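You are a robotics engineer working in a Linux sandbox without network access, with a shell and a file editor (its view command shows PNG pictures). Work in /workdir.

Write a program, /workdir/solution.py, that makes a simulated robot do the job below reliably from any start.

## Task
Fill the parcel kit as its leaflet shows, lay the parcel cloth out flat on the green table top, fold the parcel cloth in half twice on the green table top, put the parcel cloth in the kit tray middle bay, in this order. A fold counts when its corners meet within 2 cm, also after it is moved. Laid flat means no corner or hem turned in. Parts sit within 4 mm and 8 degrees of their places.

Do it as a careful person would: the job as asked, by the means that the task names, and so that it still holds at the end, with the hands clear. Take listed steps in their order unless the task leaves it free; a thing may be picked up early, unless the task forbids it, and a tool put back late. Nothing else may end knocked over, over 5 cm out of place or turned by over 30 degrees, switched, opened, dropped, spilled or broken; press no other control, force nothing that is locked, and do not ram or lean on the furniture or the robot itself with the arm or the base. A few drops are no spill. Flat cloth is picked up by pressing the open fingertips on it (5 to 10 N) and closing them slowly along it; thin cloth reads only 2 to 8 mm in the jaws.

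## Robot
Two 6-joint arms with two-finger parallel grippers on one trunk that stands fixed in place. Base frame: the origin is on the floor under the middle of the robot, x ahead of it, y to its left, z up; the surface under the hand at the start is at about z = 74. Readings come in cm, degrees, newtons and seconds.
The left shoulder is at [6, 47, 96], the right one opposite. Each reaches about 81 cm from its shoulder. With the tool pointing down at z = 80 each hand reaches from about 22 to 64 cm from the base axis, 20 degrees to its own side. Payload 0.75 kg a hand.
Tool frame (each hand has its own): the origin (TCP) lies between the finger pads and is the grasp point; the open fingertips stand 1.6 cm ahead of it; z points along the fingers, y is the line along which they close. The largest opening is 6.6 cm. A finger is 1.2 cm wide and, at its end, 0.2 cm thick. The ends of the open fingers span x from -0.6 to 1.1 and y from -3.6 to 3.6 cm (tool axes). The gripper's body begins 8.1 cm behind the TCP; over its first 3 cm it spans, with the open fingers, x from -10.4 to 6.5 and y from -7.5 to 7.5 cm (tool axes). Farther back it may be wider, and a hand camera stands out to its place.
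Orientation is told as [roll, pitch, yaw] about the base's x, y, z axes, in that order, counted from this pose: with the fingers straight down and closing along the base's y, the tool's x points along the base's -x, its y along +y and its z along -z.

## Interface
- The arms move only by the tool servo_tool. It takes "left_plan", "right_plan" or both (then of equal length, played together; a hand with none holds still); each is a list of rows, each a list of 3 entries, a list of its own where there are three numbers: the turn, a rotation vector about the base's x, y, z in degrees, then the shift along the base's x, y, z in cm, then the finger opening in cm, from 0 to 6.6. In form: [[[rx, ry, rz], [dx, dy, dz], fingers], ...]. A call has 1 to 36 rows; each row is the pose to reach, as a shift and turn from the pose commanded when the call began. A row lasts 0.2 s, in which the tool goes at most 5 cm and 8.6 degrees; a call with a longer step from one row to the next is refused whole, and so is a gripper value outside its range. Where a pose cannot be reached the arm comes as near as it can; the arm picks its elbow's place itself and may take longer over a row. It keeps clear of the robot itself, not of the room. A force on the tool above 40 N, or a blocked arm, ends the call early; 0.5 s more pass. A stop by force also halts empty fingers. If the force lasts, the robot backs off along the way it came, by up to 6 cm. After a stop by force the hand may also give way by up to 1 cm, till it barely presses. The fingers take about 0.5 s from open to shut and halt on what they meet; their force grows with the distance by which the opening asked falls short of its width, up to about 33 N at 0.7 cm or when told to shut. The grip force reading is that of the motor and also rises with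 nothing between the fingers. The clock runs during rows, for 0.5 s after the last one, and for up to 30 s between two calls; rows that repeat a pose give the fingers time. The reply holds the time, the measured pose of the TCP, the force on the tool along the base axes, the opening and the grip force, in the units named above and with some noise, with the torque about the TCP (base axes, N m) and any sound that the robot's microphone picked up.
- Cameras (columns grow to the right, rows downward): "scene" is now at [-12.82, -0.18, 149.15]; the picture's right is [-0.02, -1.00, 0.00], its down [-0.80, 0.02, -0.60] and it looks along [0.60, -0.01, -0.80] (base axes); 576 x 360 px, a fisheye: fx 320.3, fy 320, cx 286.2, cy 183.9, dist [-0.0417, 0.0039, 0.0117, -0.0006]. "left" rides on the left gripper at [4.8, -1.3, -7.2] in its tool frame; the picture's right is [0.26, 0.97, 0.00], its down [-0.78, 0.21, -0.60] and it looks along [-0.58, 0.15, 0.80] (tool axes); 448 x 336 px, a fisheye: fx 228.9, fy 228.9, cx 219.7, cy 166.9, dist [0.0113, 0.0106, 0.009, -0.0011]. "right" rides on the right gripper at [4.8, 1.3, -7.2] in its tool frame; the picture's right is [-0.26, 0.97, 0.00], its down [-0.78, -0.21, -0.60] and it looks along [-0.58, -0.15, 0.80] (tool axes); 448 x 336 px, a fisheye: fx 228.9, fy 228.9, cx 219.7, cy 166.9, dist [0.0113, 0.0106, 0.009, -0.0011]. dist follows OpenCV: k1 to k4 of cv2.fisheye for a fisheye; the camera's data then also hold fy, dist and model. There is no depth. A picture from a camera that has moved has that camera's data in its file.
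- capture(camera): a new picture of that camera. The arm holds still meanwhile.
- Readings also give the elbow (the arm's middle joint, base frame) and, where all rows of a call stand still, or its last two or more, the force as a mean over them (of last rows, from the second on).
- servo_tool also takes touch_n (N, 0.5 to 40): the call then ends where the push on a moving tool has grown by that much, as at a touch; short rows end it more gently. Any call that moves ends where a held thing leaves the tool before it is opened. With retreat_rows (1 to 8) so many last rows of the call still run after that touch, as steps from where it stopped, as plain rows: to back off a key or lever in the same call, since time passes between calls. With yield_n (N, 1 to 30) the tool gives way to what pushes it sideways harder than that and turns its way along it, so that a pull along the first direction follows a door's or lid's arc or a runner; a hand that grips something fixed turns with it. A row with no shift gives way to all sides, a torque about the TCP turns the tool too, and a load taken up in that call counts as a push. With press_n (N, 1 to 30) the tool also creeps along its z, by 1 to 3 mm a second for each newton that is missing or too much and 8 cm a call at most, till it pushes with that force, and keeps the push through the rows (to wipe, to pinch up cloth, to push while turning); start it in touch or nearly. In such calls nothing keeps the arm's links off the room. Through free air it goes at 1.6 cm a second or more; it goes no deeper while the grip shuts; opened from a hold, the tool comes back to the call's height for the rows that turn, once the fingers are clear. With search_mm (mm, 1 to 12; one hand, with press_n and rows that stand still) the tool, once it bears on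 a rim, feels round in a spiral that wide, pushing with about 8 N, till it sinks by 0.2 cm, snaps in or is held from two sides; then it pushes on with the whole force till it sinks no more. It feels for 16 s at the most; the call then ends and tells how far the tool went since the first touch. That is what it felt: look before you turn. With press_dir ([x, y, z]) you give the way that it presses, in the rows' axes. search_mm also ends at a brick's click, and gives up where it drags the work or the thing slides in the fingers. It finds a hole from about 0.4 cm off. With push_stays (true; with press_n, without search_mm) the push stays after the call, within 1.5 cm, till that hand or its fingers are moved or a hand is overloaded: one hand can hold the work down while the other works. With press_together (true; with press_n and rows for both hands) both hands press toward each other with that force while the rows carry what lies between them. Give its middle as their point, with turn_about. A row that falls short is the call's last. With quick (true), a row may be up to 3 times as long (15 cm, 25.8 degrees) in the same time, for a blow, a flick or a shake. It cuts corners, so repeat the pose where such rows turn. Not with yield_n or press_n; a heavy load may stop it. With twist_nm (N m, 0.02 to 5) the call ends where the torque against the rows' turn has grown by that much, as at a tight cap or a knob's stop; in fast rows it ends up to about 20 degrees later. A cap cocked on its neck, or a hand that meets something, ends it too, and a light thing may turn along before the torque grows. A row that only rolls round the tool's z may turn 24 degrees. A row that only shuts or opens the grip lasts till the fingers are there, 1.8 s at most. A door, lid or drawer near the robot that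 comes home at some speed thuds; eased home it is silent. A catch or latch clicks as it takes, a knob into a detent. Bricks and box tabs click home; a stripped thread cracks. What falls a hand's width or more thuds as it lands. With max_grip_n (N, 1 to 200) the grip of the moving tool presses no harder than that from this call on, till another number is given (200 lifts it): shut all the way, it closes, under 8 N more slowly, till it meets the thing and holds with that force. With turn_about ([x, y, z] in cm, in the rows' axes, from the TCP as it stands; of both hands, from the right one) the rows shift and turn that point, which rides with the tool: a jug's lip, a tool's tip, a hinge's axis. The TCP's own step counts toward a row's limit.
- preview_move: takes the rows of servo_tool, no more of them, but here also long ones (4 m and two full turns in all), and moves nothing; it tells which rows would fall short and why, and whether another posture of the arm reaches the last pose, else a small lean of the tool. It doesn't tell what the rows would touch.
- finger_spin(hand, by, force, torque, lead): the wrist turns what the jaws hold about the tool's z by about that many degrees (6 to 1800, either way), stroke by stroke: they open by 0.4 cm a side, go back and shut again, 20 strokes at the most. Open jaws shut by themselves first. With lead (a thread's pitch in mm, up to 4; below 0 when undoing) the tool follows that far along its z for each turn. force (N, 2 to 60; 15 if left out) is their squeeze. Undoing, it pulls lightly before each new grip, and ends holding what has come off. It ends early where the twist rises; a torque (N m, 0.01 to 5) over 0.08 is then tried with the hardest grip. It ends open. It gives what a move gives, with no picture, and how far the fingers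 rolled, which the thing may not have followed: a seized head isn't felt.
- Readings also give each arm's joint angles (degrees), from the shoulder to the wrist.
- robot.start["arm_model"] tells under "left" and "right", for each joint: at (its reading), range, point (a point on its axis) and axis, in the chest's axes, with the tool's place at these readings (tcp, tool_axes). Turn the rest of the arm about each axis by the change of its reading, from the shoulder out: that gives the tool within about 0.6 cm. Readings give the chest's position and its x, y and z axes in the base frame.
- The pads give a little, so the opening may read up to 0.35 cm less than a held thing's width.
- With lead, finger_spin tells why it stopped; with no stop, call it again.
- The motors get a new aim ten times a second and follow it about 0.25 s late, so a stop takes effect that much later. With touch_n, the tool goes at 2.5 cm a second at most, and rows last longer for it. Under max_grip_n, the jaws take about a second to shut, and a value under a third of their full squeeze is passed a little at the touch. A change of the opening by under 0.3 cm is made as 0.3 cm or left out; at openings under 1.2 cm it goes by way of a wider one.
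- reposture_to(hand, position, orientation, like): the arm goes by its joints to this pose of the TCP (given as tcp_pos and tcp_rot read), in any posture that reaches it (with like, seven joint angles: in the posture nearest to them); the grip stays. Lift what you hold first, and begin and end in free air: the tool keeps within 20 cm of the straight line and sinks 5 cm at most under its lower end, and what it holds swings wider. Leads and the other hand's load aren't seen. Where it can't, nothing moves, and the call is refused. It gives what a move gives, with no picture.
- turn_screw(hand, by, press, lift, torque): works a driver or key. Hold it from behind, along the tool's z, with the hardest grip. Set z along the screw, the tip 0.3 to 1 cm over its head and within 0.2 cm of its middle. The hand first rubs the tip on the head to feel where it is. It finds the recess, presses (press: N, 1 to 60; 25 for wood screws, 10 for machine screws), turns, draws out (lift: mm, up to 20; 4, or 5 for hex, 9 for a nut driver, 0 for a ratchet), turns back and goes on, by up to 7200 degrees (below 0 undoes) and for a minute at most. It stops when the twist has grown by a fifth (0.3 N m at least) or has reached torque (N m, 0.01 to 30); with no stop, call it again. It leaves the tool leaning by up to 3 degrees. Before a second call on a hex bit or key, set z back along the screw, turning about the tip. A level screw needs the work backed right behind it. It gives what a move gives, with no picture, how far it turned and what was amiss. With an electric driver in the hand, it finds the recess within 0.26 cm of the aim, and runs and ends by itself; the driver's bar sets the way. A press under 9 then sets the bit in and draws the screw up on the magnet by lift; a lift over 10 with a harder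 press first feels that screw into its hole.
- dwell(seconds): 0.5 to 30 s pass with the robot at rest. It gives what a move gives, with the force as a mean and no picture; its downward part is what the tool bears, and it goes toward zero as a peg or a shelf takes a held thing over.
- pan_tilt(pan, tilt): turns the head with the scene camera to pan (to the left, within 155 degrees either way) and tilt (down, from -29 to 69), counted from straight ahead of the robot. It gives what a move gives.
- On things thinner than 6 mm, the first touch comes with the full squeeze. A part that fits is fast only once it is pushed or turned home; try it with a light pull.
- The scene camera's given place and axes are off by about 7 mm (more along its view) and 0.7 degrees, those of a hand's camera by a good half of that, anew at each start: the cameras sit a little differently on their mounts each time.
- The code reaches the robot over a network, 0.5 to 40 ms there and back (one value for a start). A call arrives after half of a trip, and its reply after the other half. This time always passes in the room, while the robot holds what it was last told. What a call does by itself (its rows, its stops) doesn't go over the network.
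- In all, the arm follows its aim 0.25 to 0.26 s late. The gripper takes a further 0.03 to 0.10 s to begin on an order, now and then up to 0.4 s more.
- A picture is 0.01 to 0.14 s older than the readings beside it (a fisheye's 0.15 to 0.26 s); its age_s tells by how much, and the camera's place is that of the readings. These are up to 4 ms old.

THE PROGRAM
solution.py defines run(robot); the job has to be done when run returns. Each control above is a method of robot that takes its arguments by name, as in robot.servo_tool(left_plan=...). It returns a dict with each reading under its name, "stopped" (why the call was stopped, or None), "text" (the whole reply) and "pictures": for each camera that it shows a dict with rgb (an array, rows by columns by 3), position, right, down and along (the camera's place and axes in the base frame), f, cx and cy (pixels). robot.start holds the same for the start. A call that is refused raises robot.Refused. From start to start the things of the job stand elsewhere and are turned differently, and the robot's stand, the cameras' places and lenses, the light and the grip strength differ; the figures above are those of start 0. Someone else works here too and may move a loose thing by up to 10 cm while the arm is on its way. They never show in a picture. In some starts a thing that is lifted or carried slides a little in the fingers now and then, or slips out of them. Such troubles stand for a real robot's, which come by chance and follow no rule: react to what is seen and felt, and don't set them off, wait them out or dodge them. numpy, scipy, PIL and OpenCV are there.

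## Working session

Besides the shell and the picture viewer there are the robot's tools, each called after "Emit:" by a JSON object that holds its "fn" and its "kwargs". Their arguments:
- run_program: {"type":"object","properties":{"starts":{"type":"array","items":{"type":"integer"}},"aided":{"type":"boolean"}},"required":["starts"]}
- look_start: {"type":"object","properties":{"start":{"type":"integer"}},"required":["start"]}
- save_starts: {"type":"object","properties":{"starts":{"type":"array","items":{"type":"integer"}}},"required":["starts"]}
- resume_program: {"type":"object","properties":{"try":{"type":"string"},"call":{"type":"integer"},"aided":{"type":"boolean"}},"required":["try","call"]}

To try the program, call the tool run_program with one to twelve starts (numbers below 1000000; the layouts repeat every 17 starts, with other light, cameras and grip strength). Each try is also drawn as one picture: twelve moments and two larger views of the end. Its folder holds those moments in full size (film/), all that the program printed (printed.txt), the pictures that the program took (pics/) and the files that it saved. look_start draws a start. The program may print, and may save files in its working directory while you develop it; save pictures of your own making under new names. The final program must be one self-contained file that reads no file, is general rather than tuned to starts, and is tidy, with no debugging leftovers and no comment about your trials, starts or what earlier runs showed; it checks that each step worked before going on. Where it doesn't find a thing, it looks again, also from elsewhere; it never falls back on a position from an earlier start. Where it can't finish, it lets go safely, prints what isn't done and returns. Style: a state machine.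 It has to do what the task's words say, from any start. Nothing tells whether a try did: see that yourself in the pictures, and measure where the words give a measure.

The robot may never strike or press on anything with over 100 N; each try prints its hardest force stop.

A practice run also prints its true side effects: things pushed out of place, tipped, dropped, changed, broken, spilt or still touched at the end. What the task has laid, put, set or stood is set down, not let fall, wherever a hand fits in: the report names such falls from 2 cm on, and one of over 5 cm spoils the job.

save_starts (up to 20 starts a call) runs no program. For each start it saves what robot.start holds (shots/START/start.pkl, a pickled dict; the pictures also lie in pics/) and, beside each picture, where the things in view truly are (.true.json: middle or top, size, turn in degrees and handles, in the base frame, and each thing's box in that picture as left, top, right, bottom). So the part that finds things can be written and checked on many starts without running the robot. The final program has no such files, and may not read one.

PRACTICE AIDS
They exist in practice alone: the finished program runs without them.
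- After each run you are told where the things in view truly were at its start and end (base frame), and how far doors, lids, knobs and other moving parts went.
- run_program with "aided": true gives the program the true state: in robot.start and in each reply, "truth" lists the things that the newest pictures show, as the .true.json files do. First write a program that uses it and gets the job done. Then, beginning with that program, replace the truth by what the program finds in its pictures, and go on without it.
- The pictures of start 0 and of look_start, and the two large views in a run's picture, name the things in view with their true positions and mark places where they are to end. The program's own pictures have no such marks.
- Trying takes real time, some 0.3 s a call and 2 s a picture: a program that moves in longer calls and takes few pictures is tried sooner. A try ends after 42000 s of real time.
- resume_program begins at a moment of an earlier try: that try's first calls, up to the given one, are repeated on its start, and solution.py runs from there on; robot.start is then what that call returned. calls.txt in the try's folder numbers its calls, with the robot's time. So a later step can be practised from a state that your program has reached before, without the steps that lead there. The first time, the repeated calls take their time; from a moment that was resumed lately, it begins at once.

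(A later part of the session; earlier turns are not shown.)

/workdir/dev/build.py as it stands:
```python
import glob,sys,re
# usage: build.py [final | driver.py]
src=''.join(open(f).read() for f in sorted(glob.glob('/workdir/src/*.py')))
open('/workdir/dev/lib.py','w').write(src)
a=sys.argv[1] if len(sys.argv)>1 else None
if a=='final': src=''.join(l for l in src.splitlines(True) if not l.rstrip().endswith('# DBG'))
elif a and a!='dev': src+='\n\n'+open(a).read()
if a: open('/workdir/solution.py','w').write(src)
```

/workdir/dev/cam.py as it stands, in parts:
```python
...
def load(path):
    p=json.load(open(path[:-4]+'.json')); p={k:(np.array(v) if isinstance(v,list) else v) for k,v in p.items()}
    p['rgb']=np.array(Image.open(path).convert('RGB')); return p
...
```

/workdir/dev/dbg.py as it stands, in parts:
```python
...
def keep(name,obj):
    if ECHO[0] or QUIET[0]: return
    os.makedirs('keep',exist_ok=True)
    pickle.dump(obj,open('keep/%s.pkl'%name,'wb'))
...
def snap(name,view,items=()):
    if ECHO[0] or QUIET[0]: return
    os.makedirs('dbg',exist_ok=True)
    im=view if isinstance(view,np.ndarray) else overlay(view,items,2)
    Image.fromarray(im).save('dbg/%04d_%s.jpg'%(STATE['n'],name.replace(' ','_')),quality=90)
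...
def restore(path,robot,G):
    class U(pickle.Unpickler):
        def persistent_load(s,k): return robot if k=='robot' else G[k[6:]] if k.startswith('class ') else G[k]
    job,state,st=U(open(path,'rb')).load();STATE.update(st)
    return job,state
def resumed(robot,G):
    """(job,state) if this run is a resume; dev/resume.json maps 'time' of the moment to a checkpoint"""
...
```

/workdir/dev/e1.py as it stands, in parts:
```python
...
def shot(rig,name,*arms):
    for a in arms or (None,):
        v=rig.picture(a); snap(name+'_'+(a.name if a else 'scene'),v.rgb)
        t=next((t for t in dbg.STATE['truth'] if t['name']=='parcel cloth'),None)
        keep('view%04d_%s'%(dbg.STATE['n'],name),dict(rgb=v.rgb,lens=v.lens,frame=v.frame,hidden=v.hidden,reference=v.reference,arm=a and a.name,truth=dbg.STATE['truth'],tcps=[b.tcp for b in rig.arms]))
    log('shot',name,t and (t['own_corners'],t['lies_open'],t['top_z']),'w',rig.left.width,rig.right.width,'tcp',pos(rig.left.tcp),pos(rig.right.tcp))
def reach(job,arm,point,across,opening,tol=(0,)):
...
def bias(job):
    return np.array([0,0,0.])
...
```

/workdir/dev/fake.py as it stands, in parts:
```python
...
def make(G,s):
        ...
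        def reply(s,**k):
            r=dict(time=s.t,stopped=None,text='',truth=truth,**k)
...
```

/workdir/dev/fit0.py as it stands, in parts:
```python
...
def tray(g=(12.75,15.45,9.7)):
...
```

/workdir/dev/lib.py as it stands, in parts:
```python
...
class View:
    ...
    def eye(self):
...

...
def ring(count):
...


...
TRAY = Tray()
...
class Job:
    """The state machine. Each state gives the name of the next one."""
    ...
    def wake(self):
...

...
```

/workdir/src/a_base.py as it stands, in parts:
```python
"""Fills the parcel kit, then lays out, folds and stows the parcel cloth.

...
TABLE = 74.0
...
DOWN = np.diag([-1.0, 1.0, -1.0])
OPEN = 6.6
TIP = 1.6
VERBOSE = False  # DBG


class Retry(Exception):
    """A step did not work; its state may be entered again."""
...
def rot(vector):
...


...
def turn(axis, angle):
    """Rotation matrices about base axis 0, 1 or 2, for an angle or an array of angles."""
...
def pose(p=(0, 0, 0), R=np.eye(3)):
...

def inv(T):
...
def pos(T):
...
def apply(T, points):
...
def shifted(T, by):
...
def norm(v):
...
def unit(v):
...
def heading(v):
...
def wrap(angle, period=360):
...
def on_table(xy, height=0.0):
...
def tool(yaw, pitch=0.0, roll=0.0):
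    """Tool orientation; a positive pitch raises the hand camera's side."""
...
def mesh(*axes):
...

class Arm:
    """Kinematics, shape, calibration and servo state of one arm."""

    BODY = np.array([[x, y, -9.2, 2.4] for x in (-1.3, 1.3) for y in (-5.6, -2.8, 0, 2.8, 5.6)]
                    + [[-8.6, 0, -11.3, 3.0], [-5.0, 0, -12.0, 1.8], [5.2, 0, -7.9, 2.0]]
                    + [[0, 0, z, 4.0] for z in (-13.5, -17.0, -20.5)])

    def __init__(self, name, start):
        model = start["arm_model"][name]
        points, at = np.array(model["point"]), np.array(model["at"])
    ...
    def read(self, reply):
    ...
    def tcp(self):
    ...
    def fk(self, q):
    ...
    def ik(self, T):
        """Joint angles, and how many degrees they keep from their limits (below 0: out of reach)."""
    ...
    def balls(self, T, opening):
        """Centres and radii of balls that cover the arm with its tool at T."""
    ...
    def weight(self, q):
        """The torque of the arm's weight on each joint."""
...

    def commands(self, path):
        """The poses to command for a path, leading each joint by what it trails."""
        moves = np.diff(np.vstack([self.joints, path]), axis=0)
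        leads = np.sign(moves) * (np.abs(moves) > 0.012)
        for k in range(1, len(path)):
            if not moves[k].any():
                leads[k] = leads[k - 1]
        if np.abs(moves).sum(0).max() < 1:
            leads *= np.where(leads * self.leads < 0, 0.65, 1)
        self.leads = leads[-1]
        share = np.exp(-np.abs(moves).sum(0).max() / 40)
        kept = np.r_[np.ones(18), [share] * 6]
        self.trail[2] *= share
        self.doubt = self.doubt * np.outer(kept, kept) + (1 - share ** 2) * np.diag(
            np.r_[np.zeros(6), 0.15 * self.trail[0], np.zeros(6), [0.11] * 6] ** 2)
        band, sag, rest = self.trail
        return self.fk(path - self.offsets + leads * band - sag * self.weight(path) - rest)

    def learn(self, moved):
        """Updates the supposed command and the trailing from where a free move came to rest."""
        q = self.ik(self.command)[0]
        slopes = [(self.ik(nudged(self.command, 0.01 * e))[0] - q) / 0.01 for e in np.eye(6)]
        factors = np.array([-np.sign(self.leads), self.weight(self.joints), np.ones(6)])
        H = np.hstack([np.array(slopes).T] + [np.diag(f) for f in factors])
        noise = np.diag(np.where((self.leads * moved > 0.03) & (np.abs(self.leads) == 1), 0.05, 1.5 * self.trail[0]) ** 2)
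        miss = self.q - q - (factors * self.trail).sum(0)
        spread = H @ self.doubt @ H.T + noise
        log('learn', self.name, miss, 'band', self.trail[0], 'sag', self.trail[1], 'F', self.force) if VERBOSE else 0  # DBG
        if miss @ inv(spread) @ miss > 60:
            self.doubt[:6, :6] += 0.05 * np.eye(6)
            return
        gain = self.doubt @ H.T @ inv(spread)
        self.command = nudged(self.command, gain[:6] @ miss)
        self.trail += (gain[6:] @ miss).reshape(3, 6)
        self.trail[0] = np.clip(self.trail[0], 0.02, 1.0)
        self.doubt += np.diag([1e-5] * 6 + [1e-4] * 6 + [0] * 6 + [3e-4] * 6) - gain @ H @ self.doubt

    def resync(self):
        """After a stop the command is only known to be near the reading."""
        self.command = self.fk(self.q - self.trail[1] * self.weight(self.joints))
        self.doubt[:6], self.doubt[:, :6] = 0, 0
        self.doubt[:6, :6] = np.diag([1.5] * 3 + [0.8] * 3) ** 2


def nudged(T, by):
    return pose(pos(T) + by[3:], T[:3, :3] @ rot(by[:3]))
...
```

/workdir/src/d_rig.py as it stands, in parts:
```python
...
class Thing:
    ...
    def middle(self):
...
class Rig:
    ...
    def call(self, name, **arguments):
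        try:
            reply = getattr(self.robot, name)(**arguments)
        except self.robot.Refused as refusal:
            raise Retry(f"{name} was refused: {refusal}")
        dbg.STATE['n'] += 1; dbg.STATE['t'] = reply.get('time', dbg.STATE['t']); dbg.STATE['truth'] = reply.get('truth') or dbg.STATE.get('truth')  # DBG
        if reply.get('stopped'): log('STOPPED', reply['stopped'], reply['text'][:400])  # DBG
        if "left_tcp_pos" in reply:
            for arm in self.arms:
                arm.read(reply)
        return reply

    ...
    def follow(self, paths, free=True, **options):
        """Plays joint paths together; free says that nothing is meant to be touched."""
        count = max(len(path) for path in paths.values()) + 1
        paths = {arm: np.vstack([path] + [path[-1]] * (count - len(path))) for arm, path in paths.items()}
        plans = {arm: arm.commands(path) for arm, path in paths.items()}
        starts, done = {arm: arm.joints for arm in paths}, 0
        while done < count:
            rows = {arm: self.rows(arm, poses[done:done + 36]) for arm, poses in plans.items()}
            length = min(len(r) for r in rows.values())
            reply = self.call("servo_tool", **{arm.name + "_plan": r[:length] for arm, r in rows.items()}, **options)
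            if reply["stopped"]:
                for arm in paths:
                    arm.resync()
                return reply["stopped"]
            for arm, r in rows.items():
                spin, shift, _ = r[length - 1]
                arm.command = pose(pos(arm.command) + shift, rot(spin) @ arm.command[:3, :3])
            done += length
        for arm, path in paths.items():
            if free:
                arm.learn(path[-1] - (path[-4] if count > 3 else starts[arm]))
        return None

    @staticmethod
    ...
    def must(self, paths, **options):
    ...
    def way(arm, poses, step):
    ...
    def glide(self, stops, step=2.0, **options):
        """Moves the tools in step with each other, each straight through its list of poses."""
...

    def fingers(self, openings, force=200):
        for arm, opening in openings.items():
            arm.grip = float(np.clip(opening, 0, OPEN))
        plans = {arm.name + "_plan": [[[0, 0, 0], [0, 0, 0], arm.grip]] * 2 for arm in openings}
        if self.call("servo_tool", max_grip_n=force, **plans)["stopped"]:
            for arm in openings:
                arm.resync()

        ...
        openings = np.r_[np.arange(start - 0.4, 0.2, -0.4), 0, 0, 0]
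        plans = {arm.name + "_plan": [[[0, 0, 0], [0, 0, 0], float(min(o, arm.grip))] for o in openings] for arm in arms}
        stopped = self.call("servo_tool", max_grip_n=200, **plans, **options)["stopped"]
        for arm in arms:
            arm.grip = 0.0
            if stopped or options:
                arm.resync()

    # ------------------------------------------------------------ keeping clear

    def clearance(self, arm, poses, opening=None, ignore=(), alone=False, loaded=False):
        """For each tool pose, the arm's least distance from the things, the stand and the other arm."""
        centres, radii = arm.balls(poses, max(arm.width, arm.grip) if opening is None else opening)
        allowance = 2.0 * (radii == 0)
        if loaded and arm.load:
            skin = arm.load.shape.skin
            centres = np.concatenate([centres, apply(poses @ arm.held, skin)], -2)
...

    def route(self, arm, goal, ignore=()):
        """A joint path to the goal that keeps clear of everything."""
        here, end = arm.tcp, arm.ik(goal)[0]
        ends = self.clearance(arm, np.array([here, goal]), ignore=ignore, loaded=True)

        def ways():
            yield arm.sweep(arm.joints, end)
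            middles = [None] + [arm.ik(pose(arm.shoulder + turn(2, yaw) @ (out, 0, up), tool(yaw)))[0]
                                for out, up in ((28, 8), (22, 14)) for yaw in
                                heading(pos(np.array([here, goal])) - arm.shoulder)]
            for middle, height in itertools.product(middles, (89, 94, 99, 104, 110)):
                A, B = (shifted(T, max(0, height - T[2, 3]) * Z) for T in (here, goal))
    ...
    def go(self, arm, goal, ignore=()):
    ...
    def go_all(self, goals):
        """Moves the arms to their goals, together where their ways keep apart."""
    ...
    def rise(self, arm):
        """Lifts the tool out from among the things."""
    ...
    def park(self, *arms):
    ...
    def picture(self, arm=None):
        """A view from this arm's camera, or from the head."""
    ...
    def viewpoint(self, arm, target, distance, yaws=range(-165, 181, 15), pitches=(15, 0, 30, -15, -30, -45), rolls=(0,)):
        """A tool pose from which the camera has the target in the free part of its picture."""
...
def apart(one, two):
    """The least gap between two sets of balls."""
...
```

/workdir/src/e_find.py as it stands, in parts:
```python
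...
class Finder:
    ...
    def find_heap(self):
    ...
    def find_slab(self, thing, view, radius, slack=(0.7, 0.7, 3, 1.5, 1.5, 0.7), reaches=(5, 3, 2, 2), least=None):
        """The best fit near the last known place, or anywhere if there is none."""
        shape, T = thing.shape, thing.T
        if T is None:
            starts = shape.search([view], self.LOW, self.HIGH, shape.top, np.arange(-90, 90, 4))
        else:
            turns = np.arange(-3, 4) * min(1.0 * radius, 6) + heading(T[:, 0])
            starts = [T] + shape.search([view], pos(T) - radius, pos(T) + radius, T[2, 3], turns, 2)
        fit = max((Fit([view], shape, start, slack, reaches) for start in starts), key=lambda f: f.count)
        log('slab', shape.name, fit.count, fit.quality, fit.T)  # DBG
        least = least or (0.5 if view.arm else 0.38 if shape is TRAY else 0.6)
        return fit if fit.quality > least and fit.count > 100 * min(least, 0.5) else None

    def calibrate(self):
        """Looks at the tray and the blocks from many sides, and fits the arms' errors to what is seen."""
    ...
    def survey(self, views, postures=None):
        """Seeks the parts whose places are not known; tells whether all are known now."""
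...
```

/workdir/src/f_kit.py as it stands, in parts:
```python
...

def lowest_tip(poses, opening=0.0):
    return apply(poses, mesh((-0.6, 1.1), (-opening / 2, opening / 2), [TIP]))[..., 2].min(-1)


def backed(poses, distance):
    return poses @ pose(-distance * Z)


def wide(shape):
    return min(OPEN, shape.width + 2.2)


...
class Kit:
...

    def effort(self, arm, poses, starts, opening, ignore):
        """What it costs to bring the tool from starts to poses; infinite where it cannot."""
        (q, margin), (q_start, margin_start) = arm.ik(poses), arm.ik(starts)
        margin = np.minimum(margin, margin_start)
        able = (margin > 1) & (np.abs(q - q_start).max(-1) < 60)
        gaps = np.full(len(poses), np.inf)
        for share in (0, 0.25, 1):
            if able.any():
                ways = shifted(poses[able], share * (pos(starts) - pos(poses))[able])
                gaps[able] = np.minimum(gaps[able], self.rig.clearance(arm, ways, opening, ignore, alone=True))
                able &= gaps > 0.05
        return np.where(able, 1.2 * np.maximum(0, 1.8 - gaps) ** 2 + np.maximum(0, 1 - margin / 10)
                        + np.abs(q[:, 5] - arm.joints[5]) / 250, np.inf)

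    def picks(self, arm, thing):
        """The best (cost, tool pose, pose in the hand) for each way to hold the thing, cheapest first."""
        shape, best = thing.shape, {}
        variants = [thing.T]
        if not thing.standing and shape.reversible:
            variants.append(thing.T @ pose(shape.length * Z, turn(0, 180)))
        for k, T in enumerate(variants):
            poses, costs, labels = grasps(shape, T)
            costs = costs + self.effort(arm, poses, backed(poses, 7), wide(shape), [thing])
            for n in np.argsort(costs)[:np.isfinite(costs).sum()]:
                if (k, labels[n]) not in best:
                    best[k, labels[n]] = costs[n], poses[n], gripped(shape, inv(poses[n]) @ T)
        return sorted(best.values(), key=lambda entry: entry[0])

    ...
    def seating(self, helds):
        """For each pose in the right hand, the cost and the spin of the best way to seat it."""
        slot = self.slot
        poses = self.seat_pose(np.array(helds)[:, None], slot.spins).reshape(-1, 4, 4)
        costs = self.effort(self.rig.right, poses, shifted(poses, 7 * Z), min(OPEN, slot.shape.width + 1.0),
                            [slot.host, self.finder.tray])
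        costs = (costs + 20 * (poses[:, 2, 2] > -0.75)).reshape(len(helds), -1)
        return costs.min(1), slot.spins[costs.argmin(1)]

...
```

```bash
cd /workdir
python3 - <<'E'
import re
p='/workdir/src/a_base.py'; s=open(p).read()
s=s.replace('''        if miss @ inv(spread) @ miss > 60:
            self.doubt[:6, :6] += 0.05 * np.eye(6)
            return
''','''        if miss @ inv(spread) @ miss > 60:
            log('learn: outlier', self.name, miss)  # DBG
            self.command = self.fk(q + miss)
            self.distrust()
            return
''')
s=s.replace('''        self.command = self.fk(self.q - self.trail[1] * self.weight(self.joints))
        self.doubt[:6], self.doubt[:, :6] = 0, 0
''','''        self.command = self.fk(self.q - self.trail[1] * self.weight(self.joints))
        self.distrust()

    def distrust(self):
        self.doubt[:6], self.doubt[:, :6] = 0, 0
''')
s=s.replace('''    def commands(self, path):''','''    def pressing(self, q, force):
        """The joint angles to aim at so that the tool, held up at q, presses straight down."""
        levers = np.degrees(self.fk(q + 0.01 * np.eye(6))[:, 2, 3] - self.fk(q)[2, 3])
        return q - force * levers * self.trail[1]

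    def commands(self, path):''')
s=s.replace('''OPEN = 6.6
TIP = 1.6
''','''OPEN = 6.6
TIP = 1.6
PAD = np.array([0.25, 0.0, TIP])
''')
s=s.replace('''class Arm:
    """Kinematics''','''def lowest_tip(poses, opening=0.0):
    return apply(poses, mesh((-0.6, 1.1), (-opening / 2, opening / 2), [TIP]))[..., 2].min(-1)


def backed(poses, distance):
    return poses @ pose(-distance * Z)


class Arm:
    """Kinematics''')
open(p,'w').write(s)

p='/workdir/src/f_kit.py'; s=open(p).read()
a=s.index('def lowest_tip'); b=s.index('def wide(')
s=s[:a]+s[b:]
a=s.index('    def effort('); b=s.index('    def picks(')
eff=s[a:b]; s=s[:a]+s[b:]
s=s.replace('self.effort(self.rig.right','self.rig.effort(self.rig.right').replace('self.effort(','self.rig.effort(')
open(p,'w').write(s)

p='/workdir/src/d_rig.py'; s=open(p).read()
s=s.replace('    def route(',eff.replace('self.rig.clearance','self.clearance')+'    def route(')
s=s.replace('''        if reply.get('stopped'): log('STOPPED', reply['stopped'], reply['text'][:400])  # DBG
        if "left_tcp_pos" in reply:
            for arm in self.arms:
                arm.read(reply)
''','''        if name == 'servo_tool' and not reply['text'].startswith('time'): log('TEXT', reply.get('stopped'), reply['text'].split('time:')[0][:300])  # DBG
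        if "left_tcp_pos" in reply:
            for arm in self.arms:
                arm.read(reply)
                if reply.get("stopped"):
                    arm.resync()
''')
s=s.replace('''            if reply["stopped"]:
                for arm in paths:
                    arm.resync()
                return reply["stopped"]
''','''            if reply["stopped"]:
                return reply["stopped"]
''')
s=s.replace('''            done += length
''','''            done += length
            if any(norm(pos(arm.command) - pos(arm.fk(arm.q))) > 5 for arm in paths):
                for arm in paths:
                    arm.resync()
                return "the arm fell short"
''')
a=s.index('    def fingers('); b=s.index('    # ------------------------------------------------------------ keeping clear')
s=s[:a]+'''    def fingers(self, openings, force=200, step=OPEN):
        """Opens or shuts the fingers by so many cm a row; tells whether nothing stopped them."""
        for attempt in range(3):
            count = int(np.ceil(max(abs(opening - arm.width) for arm, opening in openings.items()) / step))
            plans = {}
            for arm, opening in openings.items():
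                arm.grip = float(np.clip(opening, 0, OPEN))
                widths = np.r_[np.linspace(min(arm.width, OPEN), arm.grip, count + 1)[1:], arm.grip].clip(0)
                plans[arm.name + "_plan"] = [[[0, 0, 0], [0, 0, 0], width] for width in widths.tolist()]
            if not self.call("servo_tool", max_grip_n=force, **plans)["stopped"]:
                return attempt == 0
        raise Retry("the fingers keep being stopped")

'''+s[b:]
open(p,'w').write(s)
E
cat > src/g_cloth.py <<'E'
# ---------------------------------------------------------------- handling cloth

LONG, SHORT = 40.0, 30.0
LEANS = np.array([np.zeros(3)] + [angle * axis for angle in (12, 24, 36, 48) for axis in ring(12)])


def trailing(end, away, length, drag):
    """Stops that lay hanging cloth down so that it trails from end in the direction away."""
    shares = np.array([1.1, 1.0, 0.75, 0.5, 0.25, 0.1, 0.0])[:, None]
    bow = 0.09 * length * np.sin(np.pi * np.minimum(shares, 1))
    return end + ((length + drag) * shares - bow) * away + length * shares * Z


def arching(start, end):
    """Stops that carry a hem over from start to end."""
    shares, heights = np.array([[0.06, 0.28, 0.5, 0.75, 0.93, 1.0], [0.12, 0.3, 0.36, 0.27, 0.12, 0.0]])[..., None]
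    return start + shares * (end - start) + heights * norm(end - start) * Z


class Grab:
    """Where a hand pinches cloth, the heading along which it closes, and the stops it is carried through.

    A stop is a place for the fingertips; spins are the hand's turns about the vertical there.
    """

    def __init__(self, point, closing, opening, stops=(), spins=0.0, slack=20):
        self.point, self.closing, self.opening, self.slack = on_table(point), closing, opening, slack
        self.stops, self.spins = stops, spins * np.ones(len(stops))


class Hands:
    """Pinches cloth with one hand or both, and carries it."""

    PUSH = 7.0

    def __init__(self, rig, cloth):
        self.rig, self.cloth = rig, cloth

    @property
    def holding(self):
        return [arm for arm in self.rig.arms if arm.grip == 0 and not arm.load and arm.width > 0.07]

    def stances(self, arm, point, yaw):
        """Poses and costs for holding the fingertips at a point."""
        R = np.array([rot(lean) for lean in LEANS]) @ tool(yaw)
        poses = pose(point - R @ PAD, R)
        return poses, (norm(LEANS) / 30) ** 2 + self.rig.effort(arm, poses, poses, 1.5, [self.cloth])

    def courses(self, arm, grab):
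        """For each yaw at which the hand may pinch: the poses and costs at the pinch and at each stop."""
        pitches = np.arange(-48, 49, 12)
        for flip, off in mesh((-90, 90), np.linspace(-grab.slack, grab.slack, 5)):
            yaw = grab.closing + flip + off
            R = tool(yaw, pitches)
            poses = pose(grab.point - R @ PAD, R)
            poses[:, 2, 3] += grab.point[2] - lowest_tip(poses)
            costs = (pitches / 25) ** 2 + (off / 20) ** 2 + self.rig.effort(
                arm, poses, shifted(poses, 7 * Z), grab.opening, [self.cloth])
            if np.isfinite(costs).any():
                yield [(poses, costs)] + [self.stances(arm, stop, yaw + spin) for stop, spin in zip(grab.stops, grab.spins)]

    def together(self, choices, before, opening=1.5):
        """The cheapest cost and poses, one of each hand's choices, that keep the hands apart."""
        ranked = []
        for arm, (poses, costs) in choices.items():
            if before:
                jumps = np.abs(arm.ik(poses)[0] - arm.ik(before[arm])[0]).max(1)
                costs = np.where(jumps < 150, costs + norm(poses[:, :3, 2] - before[arm][:3, 2]), np.inf)
            best = np.argsort(costs)[:min(25, np.isfinite(costs).sum())]
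            ranked.append([(costs[k], poses[k], arm.balls(poses[k], opening)) for k in best])
        for entries in sorted(itertools.product(*ranked), key=lambda entries: sum(e[0] for e in entries)):
            if len(entries) == 1 or apart(entries[0][2], entries[1][2]) > 2.2:
                return sum(e[0] for e in entries), {arm: e[1] for arm, e in zip(choices, entries)}
        return np.inf, None

    def plan(self, grabs):
        """The cost, and the hands' poses at the pinch and at each stop."""
        def least(courses):
            return sum(costs.min() * (0.3 if k else 1) for course in courses for k, (_, costs) in enumerate(course))

        best = (np.inf, None)
        options = itertools.product(*(list(self.courses(arm, grab)) for arm, grab in grabs.items()))
        for courses in sorted(options, key=least)[:25]:
            total, plan = 0, []
            for choices in zip(*courses):
                if total + least([[c] for c in choices]) * 0.3 < best[0] > least(courses):
                    cost, poses = self.together(dict(zip(grabs, choices)), plan and plan[-1],
                                                1.5 if plan else max(g.opening for g in grabs.values()))
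                    total += cost * (0.3 if plan else 1)
                    plan.append(poses)
            if len(plan) == len(courses[0]) and total < best[0]:
                best = (total, plan)
        return best

    def hover(self, grabs, poses):
        for arm in self.rig.arms:
            if arm in grabs:
                arm.grip = grabs[arm].opening
        self.rig.go_all({arm: shifted(poses[arm], 7 * Z) if arm in poses else arm.park for arm in self.rig.arms
                         if arm in poses or norm(pos(arm.tcp) - pos(arm.park)) > 3})

    def press(self, poses, force):
        """Presses the fingertips down at these poses."""
        self.rig.must({arm: np.array([arm.pressing(arm.ik(T)[0], share * force) for share in (0.4, 0.8, 1)])
                       for arm, T in poses.items()}, free=False)

    def pinch(self, poses):
        rig = self.rig
        rig.glide({arm: [shifted(T, 1.0 * Z)] for arm, T in poses.items()})
        rig.glide({arm: [T] for arm, T in poses.items()}, 0.6, free=False)
        self.press(poses, self.PUSH)
        log('pressed', [(pos(a.tcp) - pos(T), a.force) for a, T in poses.items()])  # DBG
        low = {arm: shifted(T, (arm.tcp[2, 3] - T[2, 3]) * Z) for arm, T in poses.items() if arm.tcp[2, 3] < T[2, 3] - 0.2}
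        if low:
            self.press(low, self.PUSH)
        rig.fingers({arm: 0 for arm in poses}, step=0.55)
        log('shut', [(pos(a.tcp) - pos(T), a.force, a.width) for a, T in poses.items()])  # DBG
        rig.glide({arm: [shifted(T, 1.5 * Z)] for arm, T in poses.items()}, 0.8, free=False)
        log('lifted', [a.width for a in poses])  # DBG
        if len(self.holding) < len(poses):
            self.release(poses)
            raise Retry("a pinch caught no cloth")

    def carry(self, plan, step=2.0):
        self.rig.glide({arm: [poses[arm] for poses in plan] for arm in plan[0]}, step, free=False)
        if len(self.holding) < len(plan[0]):
            raise Retry("the cloth has left the fingers")

    def release(self, arms, opening=3.0):
        self.rig.fingers({arm: opening for arm in arms}, step=1.0)
        self.rig.glide({arm: [shifted(arm.tcp, 7 * Z)] for arm in arms}, 1.5)

E
cat > dev/e2.py <<'E'
# cloth physics experiment (aided): quick clearing, then lay, fold, fold, stow by the true corners
import os,glob,json,pickle
SEED=int(os.getcwd().split('start')[-1].split('_')[0]) if 'start' in os.getcwd() else 0
ORDER=[0,1,2,3,5,6,8,13,15,4,10,16]
IDX=ORDER.index(SEED) if SEED in ORDER else 0
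V=dict(rel=IDX%2,f1=IDX%5,f2=IDX%3,st=IDX//2%2)
def tc(): return next((t for t in dbg.STATE['truth'] if t['name']=='parcel cloth'),None)
def corners(job): return apply(job.bias,np.array(tc()['own_corners']))
def shot(job,name,*arms):
    rig=job.rig
    for a in arms or (None,):
        v=rig.picture(a); snap(name+'_'+(a.name if a else 'scene'),v.rgb)
        keep('view%04d_%s'%(dbg.STATE['n'],name),dict(rgb=v.rgb,lens=v.lens,frame=v.frame,hidden=v.hidden,reference=v.reference,arm=a and a.name,truth=dbg.STATE['truth'],tcps=[b.tcp for b in rig.arms],bias=job.bias,tray=job.finder.tray.T,leaflet=job.finder.leaflet.T))
    if tc():
        C=corners(job); d=lambda i,j:norm(C[i]-C[j])
        log('SHOT',name,C.round(1).tolist(),'open',tc()['lies_open'],'top',tc()['top_z'],'d01 %.1f d32 %.1f d03 %.1f d12 %.1f'%(d(0,1),d(3,2),d(0,3),d(1,2)),'w',rig.left.width,rig.right.width,'tips',*[apply(a.tcp,PAD).round(1) for a in arms])
def look(job,name,mid=None):
    rig=job.rig; L,R=rig.arms
    mid=corners(job).mean(0) if mid is None else mid
    for a in rig.arms: a.grip=OPEN
    g={a:rig.viewpoint(a,on_table(mid[:2]+(0,s*5)),33,range(-s*90-30,-s*90+31,15),(-25,-35,-15,-45)) for a,s in ((L,1),(R,-1))}
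    g={a:T for a,T in g.items() if T is not None}
    if len(g)==2 and apart(L.balls(g[L],OPEN),R.balls(g[R],OPEN))<3: g.pop(L)
    rig.go_all(g); shot(job,name,*g); shot(job,name)
def clear(job):
    rig,f,kit=job.rig,job.finder,job.kit; L,R=rig.arms
    th=json.load(open(f'/workdir/shots/{SEED%17}/pics/000_scene.true.json'))['things']
    A,B=[],[]
    for t in f.parts:
        c=[x['centre'] for x in th if t.T is not None and x['name']==t.shape.name and norm(np.array(x['centre'])-t.middle)<2.2]
        if c: A.append(c[0][:2]);B.append(t.middle[:2])
    A,B=np.array(A),np.array(B); a,b=A-A.mean(0),B-B.mean(0)
    Rz=turn(2,np.degrees(np.arctan2((a[:,0]*b[:,1]-a[:,1]*b[:,0]).sum(),(a*b).sum())))
    job.bias=pose(np.r_[B.mean(0)-Rz[:2,:2]@A.mean(0),0],Rz); log('bias',job.bias,len(A),np.abs(apply(job.bias,on_table(A))[:,:2]-B).max())
    job.yc=yc=max(0,f.tray.T[1,3]+15.6+23)
    todo=[t for t in [f.black,f.pink]+f.parts if t.T is not None and t.middle[0]<61 and abs(t.middle[1]-yc)<(42 if isinstance(t.shape,Block) else 32)]
    dump={L:pose((25,84,92),tool(60)),R:pose((25,-92,92),tool(-60))}
    for _ in range(14):
        if not todo: break
        jobs={}
        for arm in (L,R):
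            for t in sorted(todo,key=lambda t:norm(t.middle-arm.shoulder)):
                w=kit.picks(arm,t) if all(t is not o for o,_ in jobs.values()) else None
                if w and all(apart(arm.balls(w[0][1],OPEN),o.balls(T,OPEN))>6 for o,(_,T) in jobs.items()): jobs[arm]=(t,w[0][1]); break
        if not jobs: break
        try:
            for a,(t,T) in jobs.items(): a.grip=wide(t.shape); todo.remove(t)
            rig.go_all({a:backed(T,6) for a,(t,T) in jobs.items()})
            rig.glide({a:[T] for a,(t,T) in jobs.items()},2.5); rig.fingers({a:0 for a in jobs})
            log('clear',[(t.shape.name,a.width) for a,(t,T) in jobs.items()])
            for a,(t,T) in jobs.items(): t.T=None
            rig.glide({a:[shifted(T,17*Z)] for a,(t,T) in jobs.items()},4)
            rig.go_all({a:dump[a] for a in jobs}); rig.fingers({a:OPEN for a in jobs})
        except Retry as e:
            log('RETRY',e); rig.fingers({a:OPEN for a in rig.arms}); [rig.rise(a) for a in rig.arms]
    rig.park(L,R); shot(job,'heap'); f.find_heap()
    for t in dbg.STATE['truth']:
        if 'leaflet' in t['name']:
            T=job.bias@pose(on_table(t['centre']),turn(2,t['yaw']+90))@pose((-9.65,0,0)); log('leaflet',f.leaflet.T,'true',T); f.leaflet.T=T
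    f.front=f.tray.T[0,3]-17
    return 'spread'
def do(job,grabs,name):
    h=job.hands; cost,plan=h.plan(grabs)
    log('plan',name,cost,plan and [list(p.values()) for p in (plan[0],plan[-1])])
    if not plan: raise Retry('no plan for '+name)
    h.hover(grabs,plan[0]); shot(job,name+'-above',*grabs)
    for k in range(2):
        try: h.pinch(plan[0]); break
        except Retry as e:
            log('RETRY',e); shot(job,name+'-missed',*grabs)
            if k: raise
            h.rig.fingers({a:g.opening+.7 for a,g in grabs.items()})
    shot(job,name+'-pinched',*grabs)
    return plan
def spread(job):
    rig,f=job.rig,job.finder; L,R=rig.arms; h=job.hands=Hands(rig,f.cloth); yc=job.yc
    look(job,'heap'); C=corners(job); mid=apply(job.bias,tc()['centre'])
    i,j=(0,3) if C[[0,3],0].sum()<C[[1,2],0].sum() else (1,2)
    if C[i,1]<C[j,1]: i,j=j,i
    near=max(f.front+1.0,19.6)+1.6; board=apply(f.leaflet.T,[[0,-21,0],[0,0,0]])[:,0].min()
    drag=np.clip(board-near-28.4,1,5); near+=np.clip(board-near-28.4-drag,0,2)
    grabs={}
    for a,k,s in ((L,i,1),(R,j,-1)):
        d=unit((mid-C[k])*(1,1,0)); spin=wrap(-45*s-heading(d)); P=C[k]+2.3*d
        stops=[on_table(P+(0,3*s,0),9),np.array([39,yc+11*s,106.5]),*trailing(on_table((near,yc+18.3*s),.7),X,28.4,drag)]
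        grabs[a]=Grab(P,heading(d)+90,4.0,stops,spin*np.r_[.3,np.ones(8)],30)
    plan=do(job,grabs,'lay'); h.carry(plan[1:3],2.5); f.cloth.T=None; shot(job,'hang')
    for half in np.r_[12.5,14,15.5,np.arange(16.8,21,.6)]:
        g={a:shifted(plan[2][a],(half-11)*s*Y) for a,s in ((L,1),(R,-1))}; h.carry([g],1.0)
        lag=(g[L]-g[R]-L.tcp+R.tcp)[1,3]
        if lag>.6: break
    log('span',2*half-lag,lag); half-=lag/2+.1; shot(job,'taut')
    h.carry([{a:shifted(p[a],(half-18.3)*s*Y) for a,s in ((L,1),(R,-1))} for p in plan[3:]])
    shot(job,'laid',L,R)
    if V['rel']: h.press({a:shifted(a.tcp,(TABLE+.1-lowest_tip(a.tcp))*Z) for a in (L,R)},3)
    h.release((L,R),4.0 if V['rel'] else 3.0); shot(job,'free',L,R)
    look(job,'flat')
    return 'fold1'
def fold1(job):
    rig=job.rig; L,R=rig.arms; h=job.hands; shot(job,'before1'); C=corners(job); m=V['f1']
    far=(1,2) if C[[0,3],0].sum()<C[[1,2],0].sum() else (0,3); i,j=far if C[far[0],1]>C[far[1],1] else far[::-1]
    grabs={}
    for a,k,o,s in ((L,i,j,1),(R,j,i,-1)):
        partner=k^1; u=unit((C[partner]-C[k])*(1,1,0)); v=unit((C[o]-C[k])*(1,1,0))
        iu,iv,closing,opening,spin=V.get('p1') or ((1.6,1.6,45,4,0),(1.6,1.6,45,4,90),(1.8,1.4,0,2.6,0),(.9,1.4,0,3,0),(1.3,1.8,90,2.6,0))[m]
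        P=on_table(C[k]+iu*u+iv*v); E=on_table(C[partner]-V.get('e1',2.0)*u+iv*v,V.get('h1',.8))
        grabs[a]=Grab(P,heading(u)-s*closing,opening,arching(P,E),s*spin*np.array([0,.3,.6,.9,1,1]),12)
    plan=do(job,grabs,'f1'); h.carry(plan[1:4]); shot(job,'f1-mid'); h.carry(plan[4:]); shot(job,'f1-over',L,R)
    h.release((L,R)); shot(job,'f1-free',L,R); look(job,'folded1',np.array([C[:,0].min()+9,C[:,1].mean(),74]))
    job.far=C[:,0].min()+15
    return 'fold2'
def fold2(job):
    rig=job.rig; L,R=rig.arms; h=job.hands; shot(job,'before2'); C=corners(job); m=V['f2']
    left=C[C[:,1]>C[:,1].mean()].mean(0); right=C[C[:,1]<C[:,1].mean()].mean(0)
    u=unit((right-left)*(1,1,0)); v=np.cross(Z,u); grabs={}
    for a,iu,iv,closing,opening,spin in V.get('p2') or ([(0,2.0,7.5,0,3,0)],[(0,1.0,7.5,0,3.4,0)],[(1,1.6,1.7,135,4,0),(0,1.6,13,45,4,0)])[m]:
        P=on_table(left+iu*u+iv*v); E=on_table(right-V.get('e2',2.0)*u+iv*v,V.get('h2',1.0))
        grabs[rig.arms[a]]=Grab(P,heading(u)+closing,opening,arching(P,E),spin*np.array([0,.3,.6,.9,1,1]),12 if closing==0 else 45)
    plan=do(job,grabs,'f2'); h.carry(plan[1:4]); shot(job,'f2-mid'); h.carry(plan[4:6]); shot(job,'f2-late'); h.carry(plan[6:]); shot(job,'f2-over',*grabs)
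    h.release(list(grabs)); shot(job,'f2-free',*grabs); job.frame=(right,u,v); look(job,'folded2',right-10*u+7.5*v)
    return 'stow'
def stow(job):
    rig,f=job.rig,job.finder; L,R=rig.arms; h=job.hands; right,u,v=job.frame; shot(job,'before3')
    iu,opening=V.get('p3') or ((2.4,3.6),(1.2,3.6))[V['st']]
    P=on_table(right-(19.6-iu)*u+7.5*v); T=f.tray.T; length=18.0
    end=apply(T,(-9.2,0,TRAY.FLOOR+1.0)); way=trailing(end,T[:3,0],length,1.5); spin=wrap(heading(T[:,0])-heading(u))
    up=on_table(P+12*u,length+3); high=TABLE+length+12
    stops=[on_table(P+2*u,5),up,up*(1,1,0)+high*Z,way[0]*(1,1,0)+high*Z,*way]
    plan=do(job,{R:Grab(P,heading(u),opening,stops,spin*np.r_[0,0,.3,np.ones(8)],15)},'st')
    h.carry(plan[1:4]); shot(job,'st-hang'); h.carry(plan[4:6]); shot(job,'st-bay'); h.carry(plan[6:]); shot(job,'st-over',R)
    h.release([R]); shot(job,'st-free',R); rig.go(R,shifted(R.tcp,12*Z+8*X)); shot(job,'stowed',R); rig.park(L,R); shot(job,'stowed')
    return 'done'
Job.STATES.update(clear=clear,spread=spread,fold1=fold1,fold2=fold2,stow=stow,recover=lambda job:'done')
def run(robot):
    again=dbg.resumed(robot,globals())
    if again:
        q=json.load(open('/workdir/dev/queue.json')); V.update(q.pop(0)); json.dump(q,open('/workdir/dev/queue.json','w')); log('V',V)
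        if V.get('stop'): Job.STATES[V['stop']]=lambda job:'done'
        return again[0].run(again[1])
    log('V',V); job=Job(robot); job.wake()
    old=[l for l in open(f'/workdir/runs/009_start{SEED}/log.txt') if 'STATE take' in l] if os.path.exists(f'/workdir/runs/009_start{SEED}') else []
    if old:
        n,t=dbg.STATE['n'],dbg.STATE['t']; saved,_=dbg.restore(f'/workdir/runs/009_start{SEED}/keep/ck%04d.pkl'%int(old[0].split()[5]),robot,globals()); dbg.STATE.update(n=n,t=t)
        for a,b in zip(saved.rig.arms,job.rig.arms): a.q,a.command,a.leads,a.width=b.q,b.command,b.leads,b.width; a.distrust()
        job=saved
    else: job.calibrate(); job.survey()
    job.PATIENCE=99; job.run('clear')
E
python3 - <<'E'
p='/workdir/src/e_find.py'; s=open(p).read()
s=s.replace("0.38 if shape is TRAY else 0.6","0.25 if shape is TRAY else 0.6")
open(p,'w').write(s)
E
grep -h 'slab kit tray' runs/009*/log.txt | awk '{print $7}' | sort -n | uniq -c | tr '\n' ' '; head -5 runs/009_start4/log.txt; python3 dev/build.py dev/e2.py
```

```text
      1 0.00       2 0.06       1 0.17       1 0.23       2 0.30       1 0.32       1 0.34       1 0.36       1 0.37       2 0.38       1 0.42       2 0.43       4 0.44       1 0.45       1 0.46       2 0.47       2 0.48       4 0.49       3 0.50       4 0.51       2 0.52       9 0.53       2 0.55       2 0.56       1 0.57       1 0.58       1 0.59       1 0.60       1 0.63       4 0.66       1 0.67       1 0.68       1 0.71       2 0.72       1 0.73       1 0.75       1 0.76       1 0.79       2 0.87       3 0.88       2 0.89       6 0.90       6 0.91       6 0.92      13 0.93      13 0.94      10 0.95       2 0.96 [0 0] STATE wake CHECKPOINT 0 28.85 -31.18 0.00
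[3 9] STATE calibrate CHECKPOINT 3 23.99 -57.97 9.00
[4 9] slab kit tray 127 0.36 P(39.36 -53.19 79.01|x 0.8|z 0.005 0.019 1.000)
[4 9] slab black foam block 188 0.78 P(33.64 28.73 78.51|x 61.8|z -0.005 0.010 1.000)
```

```bash
cd /workdir && cat > dev/t13.py <<'E'
import sys,time; sys.path.insert(0,'/workdir/dev')
import fake,dbg,numpy as np
G={'__name__':'x'}; exec(compile(open('/workdir/solution.py').read(),'/workdir/solution.py','exec'),G)
lg=G['log']; G['log']=lambda *a: lg(*a) if a[0] in ('plan','RETRY','TEXT') else None
for s in eval(sys.argv[1]):
    job=fake.make(G,s); f=job.finder; job.bias=np.eye(4); job.yc=yc=max(0,f.tray.T[1,3]+38.6); f.front=f.tray.T[0,3]-17; x=max(f.front+1,19.6)
    job.rig.call('dwell',seconds=1); c=G['tc'](); print('==',s)
    for st,C,vs in (('spread',None,[{}]),('fold1',[[x,yc+20,74],[x+30,yc+20,74],[x+30,yc-20,74],[x,yc-20,74]],[{'f1':k} for k in range(5)]),('fold2',[[x,yc+20,74],[x,yc+20,74],[x,yc-20,74],[x,yc-20,74]],[{'f2':0},{'f2':2}]),('stow',None,[{}])):
        if C: c['own_corners']=C
        for v in vs:
            G['V'].update(v); t=time.process_time()
            try: G[st](job)
            except G['Retry'] as e: print('FAILED',st,v,e)
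            print('   ',st,v,'cpu %.1f'%(time.process_time()-t))
E
python3 dev/t13.py "[0,5]" 2>&1 | cut -c1-300
```

```text
== 0
[2 5] TEXT None 
[5 5] plan lay 4.41 ((P(36.94 13.27 75.79|x 146.1|z 0.173 -0.116 -0.978) P(42.73 -4.18 75.79|x -106.6|z 0.059 0.199 -0.978)) (P(21.99 23.89 76.11|x 132.8|z -0.393 -0.105 -0.914) P(21.99 -12.36 76.07|x -132.7|z -0.393 -0.105 -0.914)))
[6 7] TEXT None 
[7 10] TEXT None 
[10 11] TEXT None 
[11 13] TEXT None 
[12 14] TEXT None 
[13 16] TEXT None 
[14 18] TEXT None 
[17 22] TEXT None 
[19 23] TEXT None 
[20 24] TEXT None 
[21 26] TEXT None 
[22 28] TEXT None 
[23 29] TEXT None 
[24 30] TEXT None 
[25 31] TEXT None 
[26 33] TEXT None 
[27 34] TEXT None 
[28 35] TEXT None 
[30 43] TEXT None 
[31 44] TEXT None 
[34 45] TEXT None 
[35 47] TEXT None 
[38 50] TEXT None 
    spread {} cpu 4.0
[42 50] plan f1 3.15 ((P(47.55 23.64 75.69|x 39.0|z 0.162 0.131 -0.978) P(47.64 -12.35 75.69|x -51.0|z 0.131 -0.162 -0.978)) (P(22.05 23.67 76.32|x 41.4|z -0.393 0.105 -0.914) P(22.08 -12.44 76.30|x -52.9|z -0.393 -0.105 -0.914)))
[43 54] TEXT None 
[46 55] TEXT None 
[47 57] TEXT None 
[48 58] TEXT None 
[49 60] TEXT None 
[50 62] TEXT None 
[53 65] TEXT None 
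[55 68] TEXT None 
[58 69] TEXT None 
[59 71] TEXT None 
[62 74] TEXT None 
    fold1 {'f1': 0} cpu 4.9
[66 74] plan f1 2.78 ((P(47.55 23.64 75.69|x 39.0|z 0.162 0.131 -0.978) P(47.64 -12.35 75.69|x -51.0|z 0.131 -0.162 -0.978)) (P(22.38 23.97 76.22|x 127.1|z -0.393 -0.105 -0.914) P(22.40 -12.48 76.17|x -139.0|z -0.393 -0.105 -0.914)))
[67 76] TEXT None 
[70 78] TEXT None 
[71 80] TEXT None 
[72 81] TEXT None 
[73 83] TEXT None 
[74 85] TEXT None 
[77 88] TEXT None 
[79 91] TEXT None 
[82 93] TEXT None 
[83 95] TEXT None 
[86 98] TEXT None 
    fold1 {'f1': 1} cpu 4.3
[90 98] plan f1 6.12 ((P(47.62 23.34 75.71|x 78.0|z 0.085 0.398 -0.914) P(47.80 -12.75 75.60|x -90.0|z 0.000 0.000 -1.000)) (P(22.18 23.79 76.26|x 77.7|z -0.393 0.105 -0.914) P(22.22 -12.58 76.24|x -88.8|z -0.393 -0.105 -0.914)))
[91 100] TEXT None 
[94 102] TEXT None 
[95 104] TEXT None 
[96 105] TEXT None 
[97 107] TEXT None 
[98 108] TEXT None 
[101 111] TEXT None 
[103 114] TEXT None 
[106 116] TEXT None 
[107 118] TEXT None 
[110 120] TEXT None 
    fold1 {'f1': 2} cpu 3.4
[114 120] plan f1 inf None
FAILED fold1 {'f1': 3} no plan for f1
    fold1 {'f1': 3} cpu 1.4
[115 120] plan f1 2.26 ((P(47.72 23.80 75.69|x -0.0|z 0.208 -0.000 -0.978) P(48.05 -12.60 75.60|x -0.0|z 0.000 0.000 -1.000)) (P(21.68 23.71 76.42|x 0.3|z -0.201 0.054 -0.978) P(21.68 -12.51 76.42|x -0.3|z -0.201 -0.054 -0.978)))
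[116 124] TEXT None 
[119 126] TEXT None 
[120 128] TEXT None 
[121 129] TEXT None 
[122 131] TEXT None 
[123 132] TEXT None 
[126 135] TEXT None 
[128 138] TEXT None 
[131 139] TEXT None 
[132 141] TEXT None 
[135 144] TEXT None 
    fold1 {'f1': 4} cpu 4.2
[139 144] plan f2 1.15 ((P(27.19 23.61 75.79|x 6.0|z -0.207 -0.022 -0.978)) (P(27.02 -11.79 76.50|x 4.3|z -0.105 -0.393 -0.914)))
[140 150] TEXT None 
[142 152] TEXT None 
[143 153] TEXT None 
[144 155] TEXT None 
[145 156] TEXT None 
[146 158] TEXT None 
[148 161] TEXT None 
[150 164] TEXT None 
[152 166] TEXT None 
[154 168] TEXT None 
[155 170] TEXT None 
[157 175] TEXT None 
    fold2 {'f2': 0} cpu 1.5
[161 175] plan f2 inf None
FAILED fold2 {'f2': 2} no plan for f2
    fold2 {'f2': 2} cpu 1.0
[162 175] plan st 1.53 ((P(27.35 2.80 75.60|x 180.0|z 0.000 0.000 -1.000)) (P(25.12 -32.84 76.98|x -90.3|z -0.201 0.054 -0.978)))
[163 181] TEXT None 
[165 182] TEXT None 
[166 184] TEXT None 
[167 185] TEXT None 
[168 187] TEXT None 
[169 189] TEXT None 
[171 193] TEXT None 
[173 198] TEXT None 
[175 202] TEXT None 
[177 204] TEXT None 
[178 206] TEXT None 
[180 208] TEXT None 
[182 212] TEXT None 
    stow {} cpu 2.0
== 5
[185 5] TEXT None 
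[188 5] plan lay 5.58 ((P(38.99 -3.95 75.91|x 162.8|z 0.389 -0.120 -0.914) P(43.76 -16.51 75.91|x -107.3|z 0.121 0.388 -0.914)) (P(21.99 18.29 76.11|x 132.8|z -0.393 -0.105 -0.914) P(21.99 -18.29 76.11|x -132.8|z -0.393 0.105 -0.914)))
[189 8] TEXT None 
[190 10] TEXT None 
[193 12] TEXT None 
[194 13] TEXT None 
[195 14] TEXT None 
[196 17] TEXT None 
[197 18] TEXT None 
[200 22] TEXT None 
[202 24] TEXT None 
[203 25] TEXT None 
[204 27] TEXT None 
[205 28] TEXT None 
[206 29] TEXT None 
[207 31] TEXT None 
[208 32] TEXT None 
[209 33] TEXT None 
[210 35] TEXT None 
[211 36] TEXT None 
[213 43] TEXT None 
[216 44] TEXT None 
[217 47] TEXT None 
[220 49] TEXT None 
    spread {} cpu 3.8
[224 49] plan f1 inf None
FAILED fold1 {'f1': 0} no plan for f1
    fold1 {'f1': 0} cpu 1.5
[225 49] plan f1 inf None
FAILED fold1 {'f1': 1} no plan for f1
    fold1 {'f1': 1} cpu 1.5
[226 49] plan f1 inf None
FAILED fold1 {'f1': 2} no plan for f1
    fold1 {'f1': 2} cpu 1.5
[227 49] plan f1 inf None
FAILED fold1 {'f1': 3} no plan for f1
    fold1 {'f1': 3} cpu 1.5
[228 49] plan f1 inf None
FAILED fold1 {'f1': 4} no plan for f1
    fold1 {'f1': 4} cpu 1.5
[229 49] plan f2 2.36 ((P(27.35 17.97 75.60|x 174.0|z 0.000 0.000 -1.000)) (P(27.10 -17.10 76.35|x 177.7|z 0.152 -0.568 -0.809)))
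[230 53] TEXT None 
[232 55] TEXT None 
[233 56] TEXT None 
[234 58] TEXT None 
[235 60] TEXT None 
[236 61] TEXT None 
[238 64] TEXT None 
[240 67] TEXT None 
[242 69] TEXT None 
[244 70] TEXT None 
[245 72] TEXT None 
[247 77] TEXT None 
    fold2 {'f2': 0} cpu 1.3
[251 77] plan f2 inf None
FAILED fold2 {'f2': 2} no plan for f2
    fold2 {'f2': 2} cpu 0.8
[252 77] plan st 1.75 ((P(27.35 -2.80 75.60|x 180.0|z 0.000 0.000 -1.000)) (P(25.12 -47.66 76.95|x -89.7|z -0.201 -0.054 -0.978)))
[253 82] TEXT None 
[255 84] TEXT None 
[256 85] TEXT None 
[257 87] TEXT None 
[258 89] TEXT None 
[259 90] TEXT None 
[261 95] TEXT None 
[263 100] TEXT None 
[265 105] TEXT None 
[267 106] TEXT None 
[268 108] TEXT None 
[270 110] TEXT None 
[272 115] TEXT None 
    stow {} cpu 1.9
```

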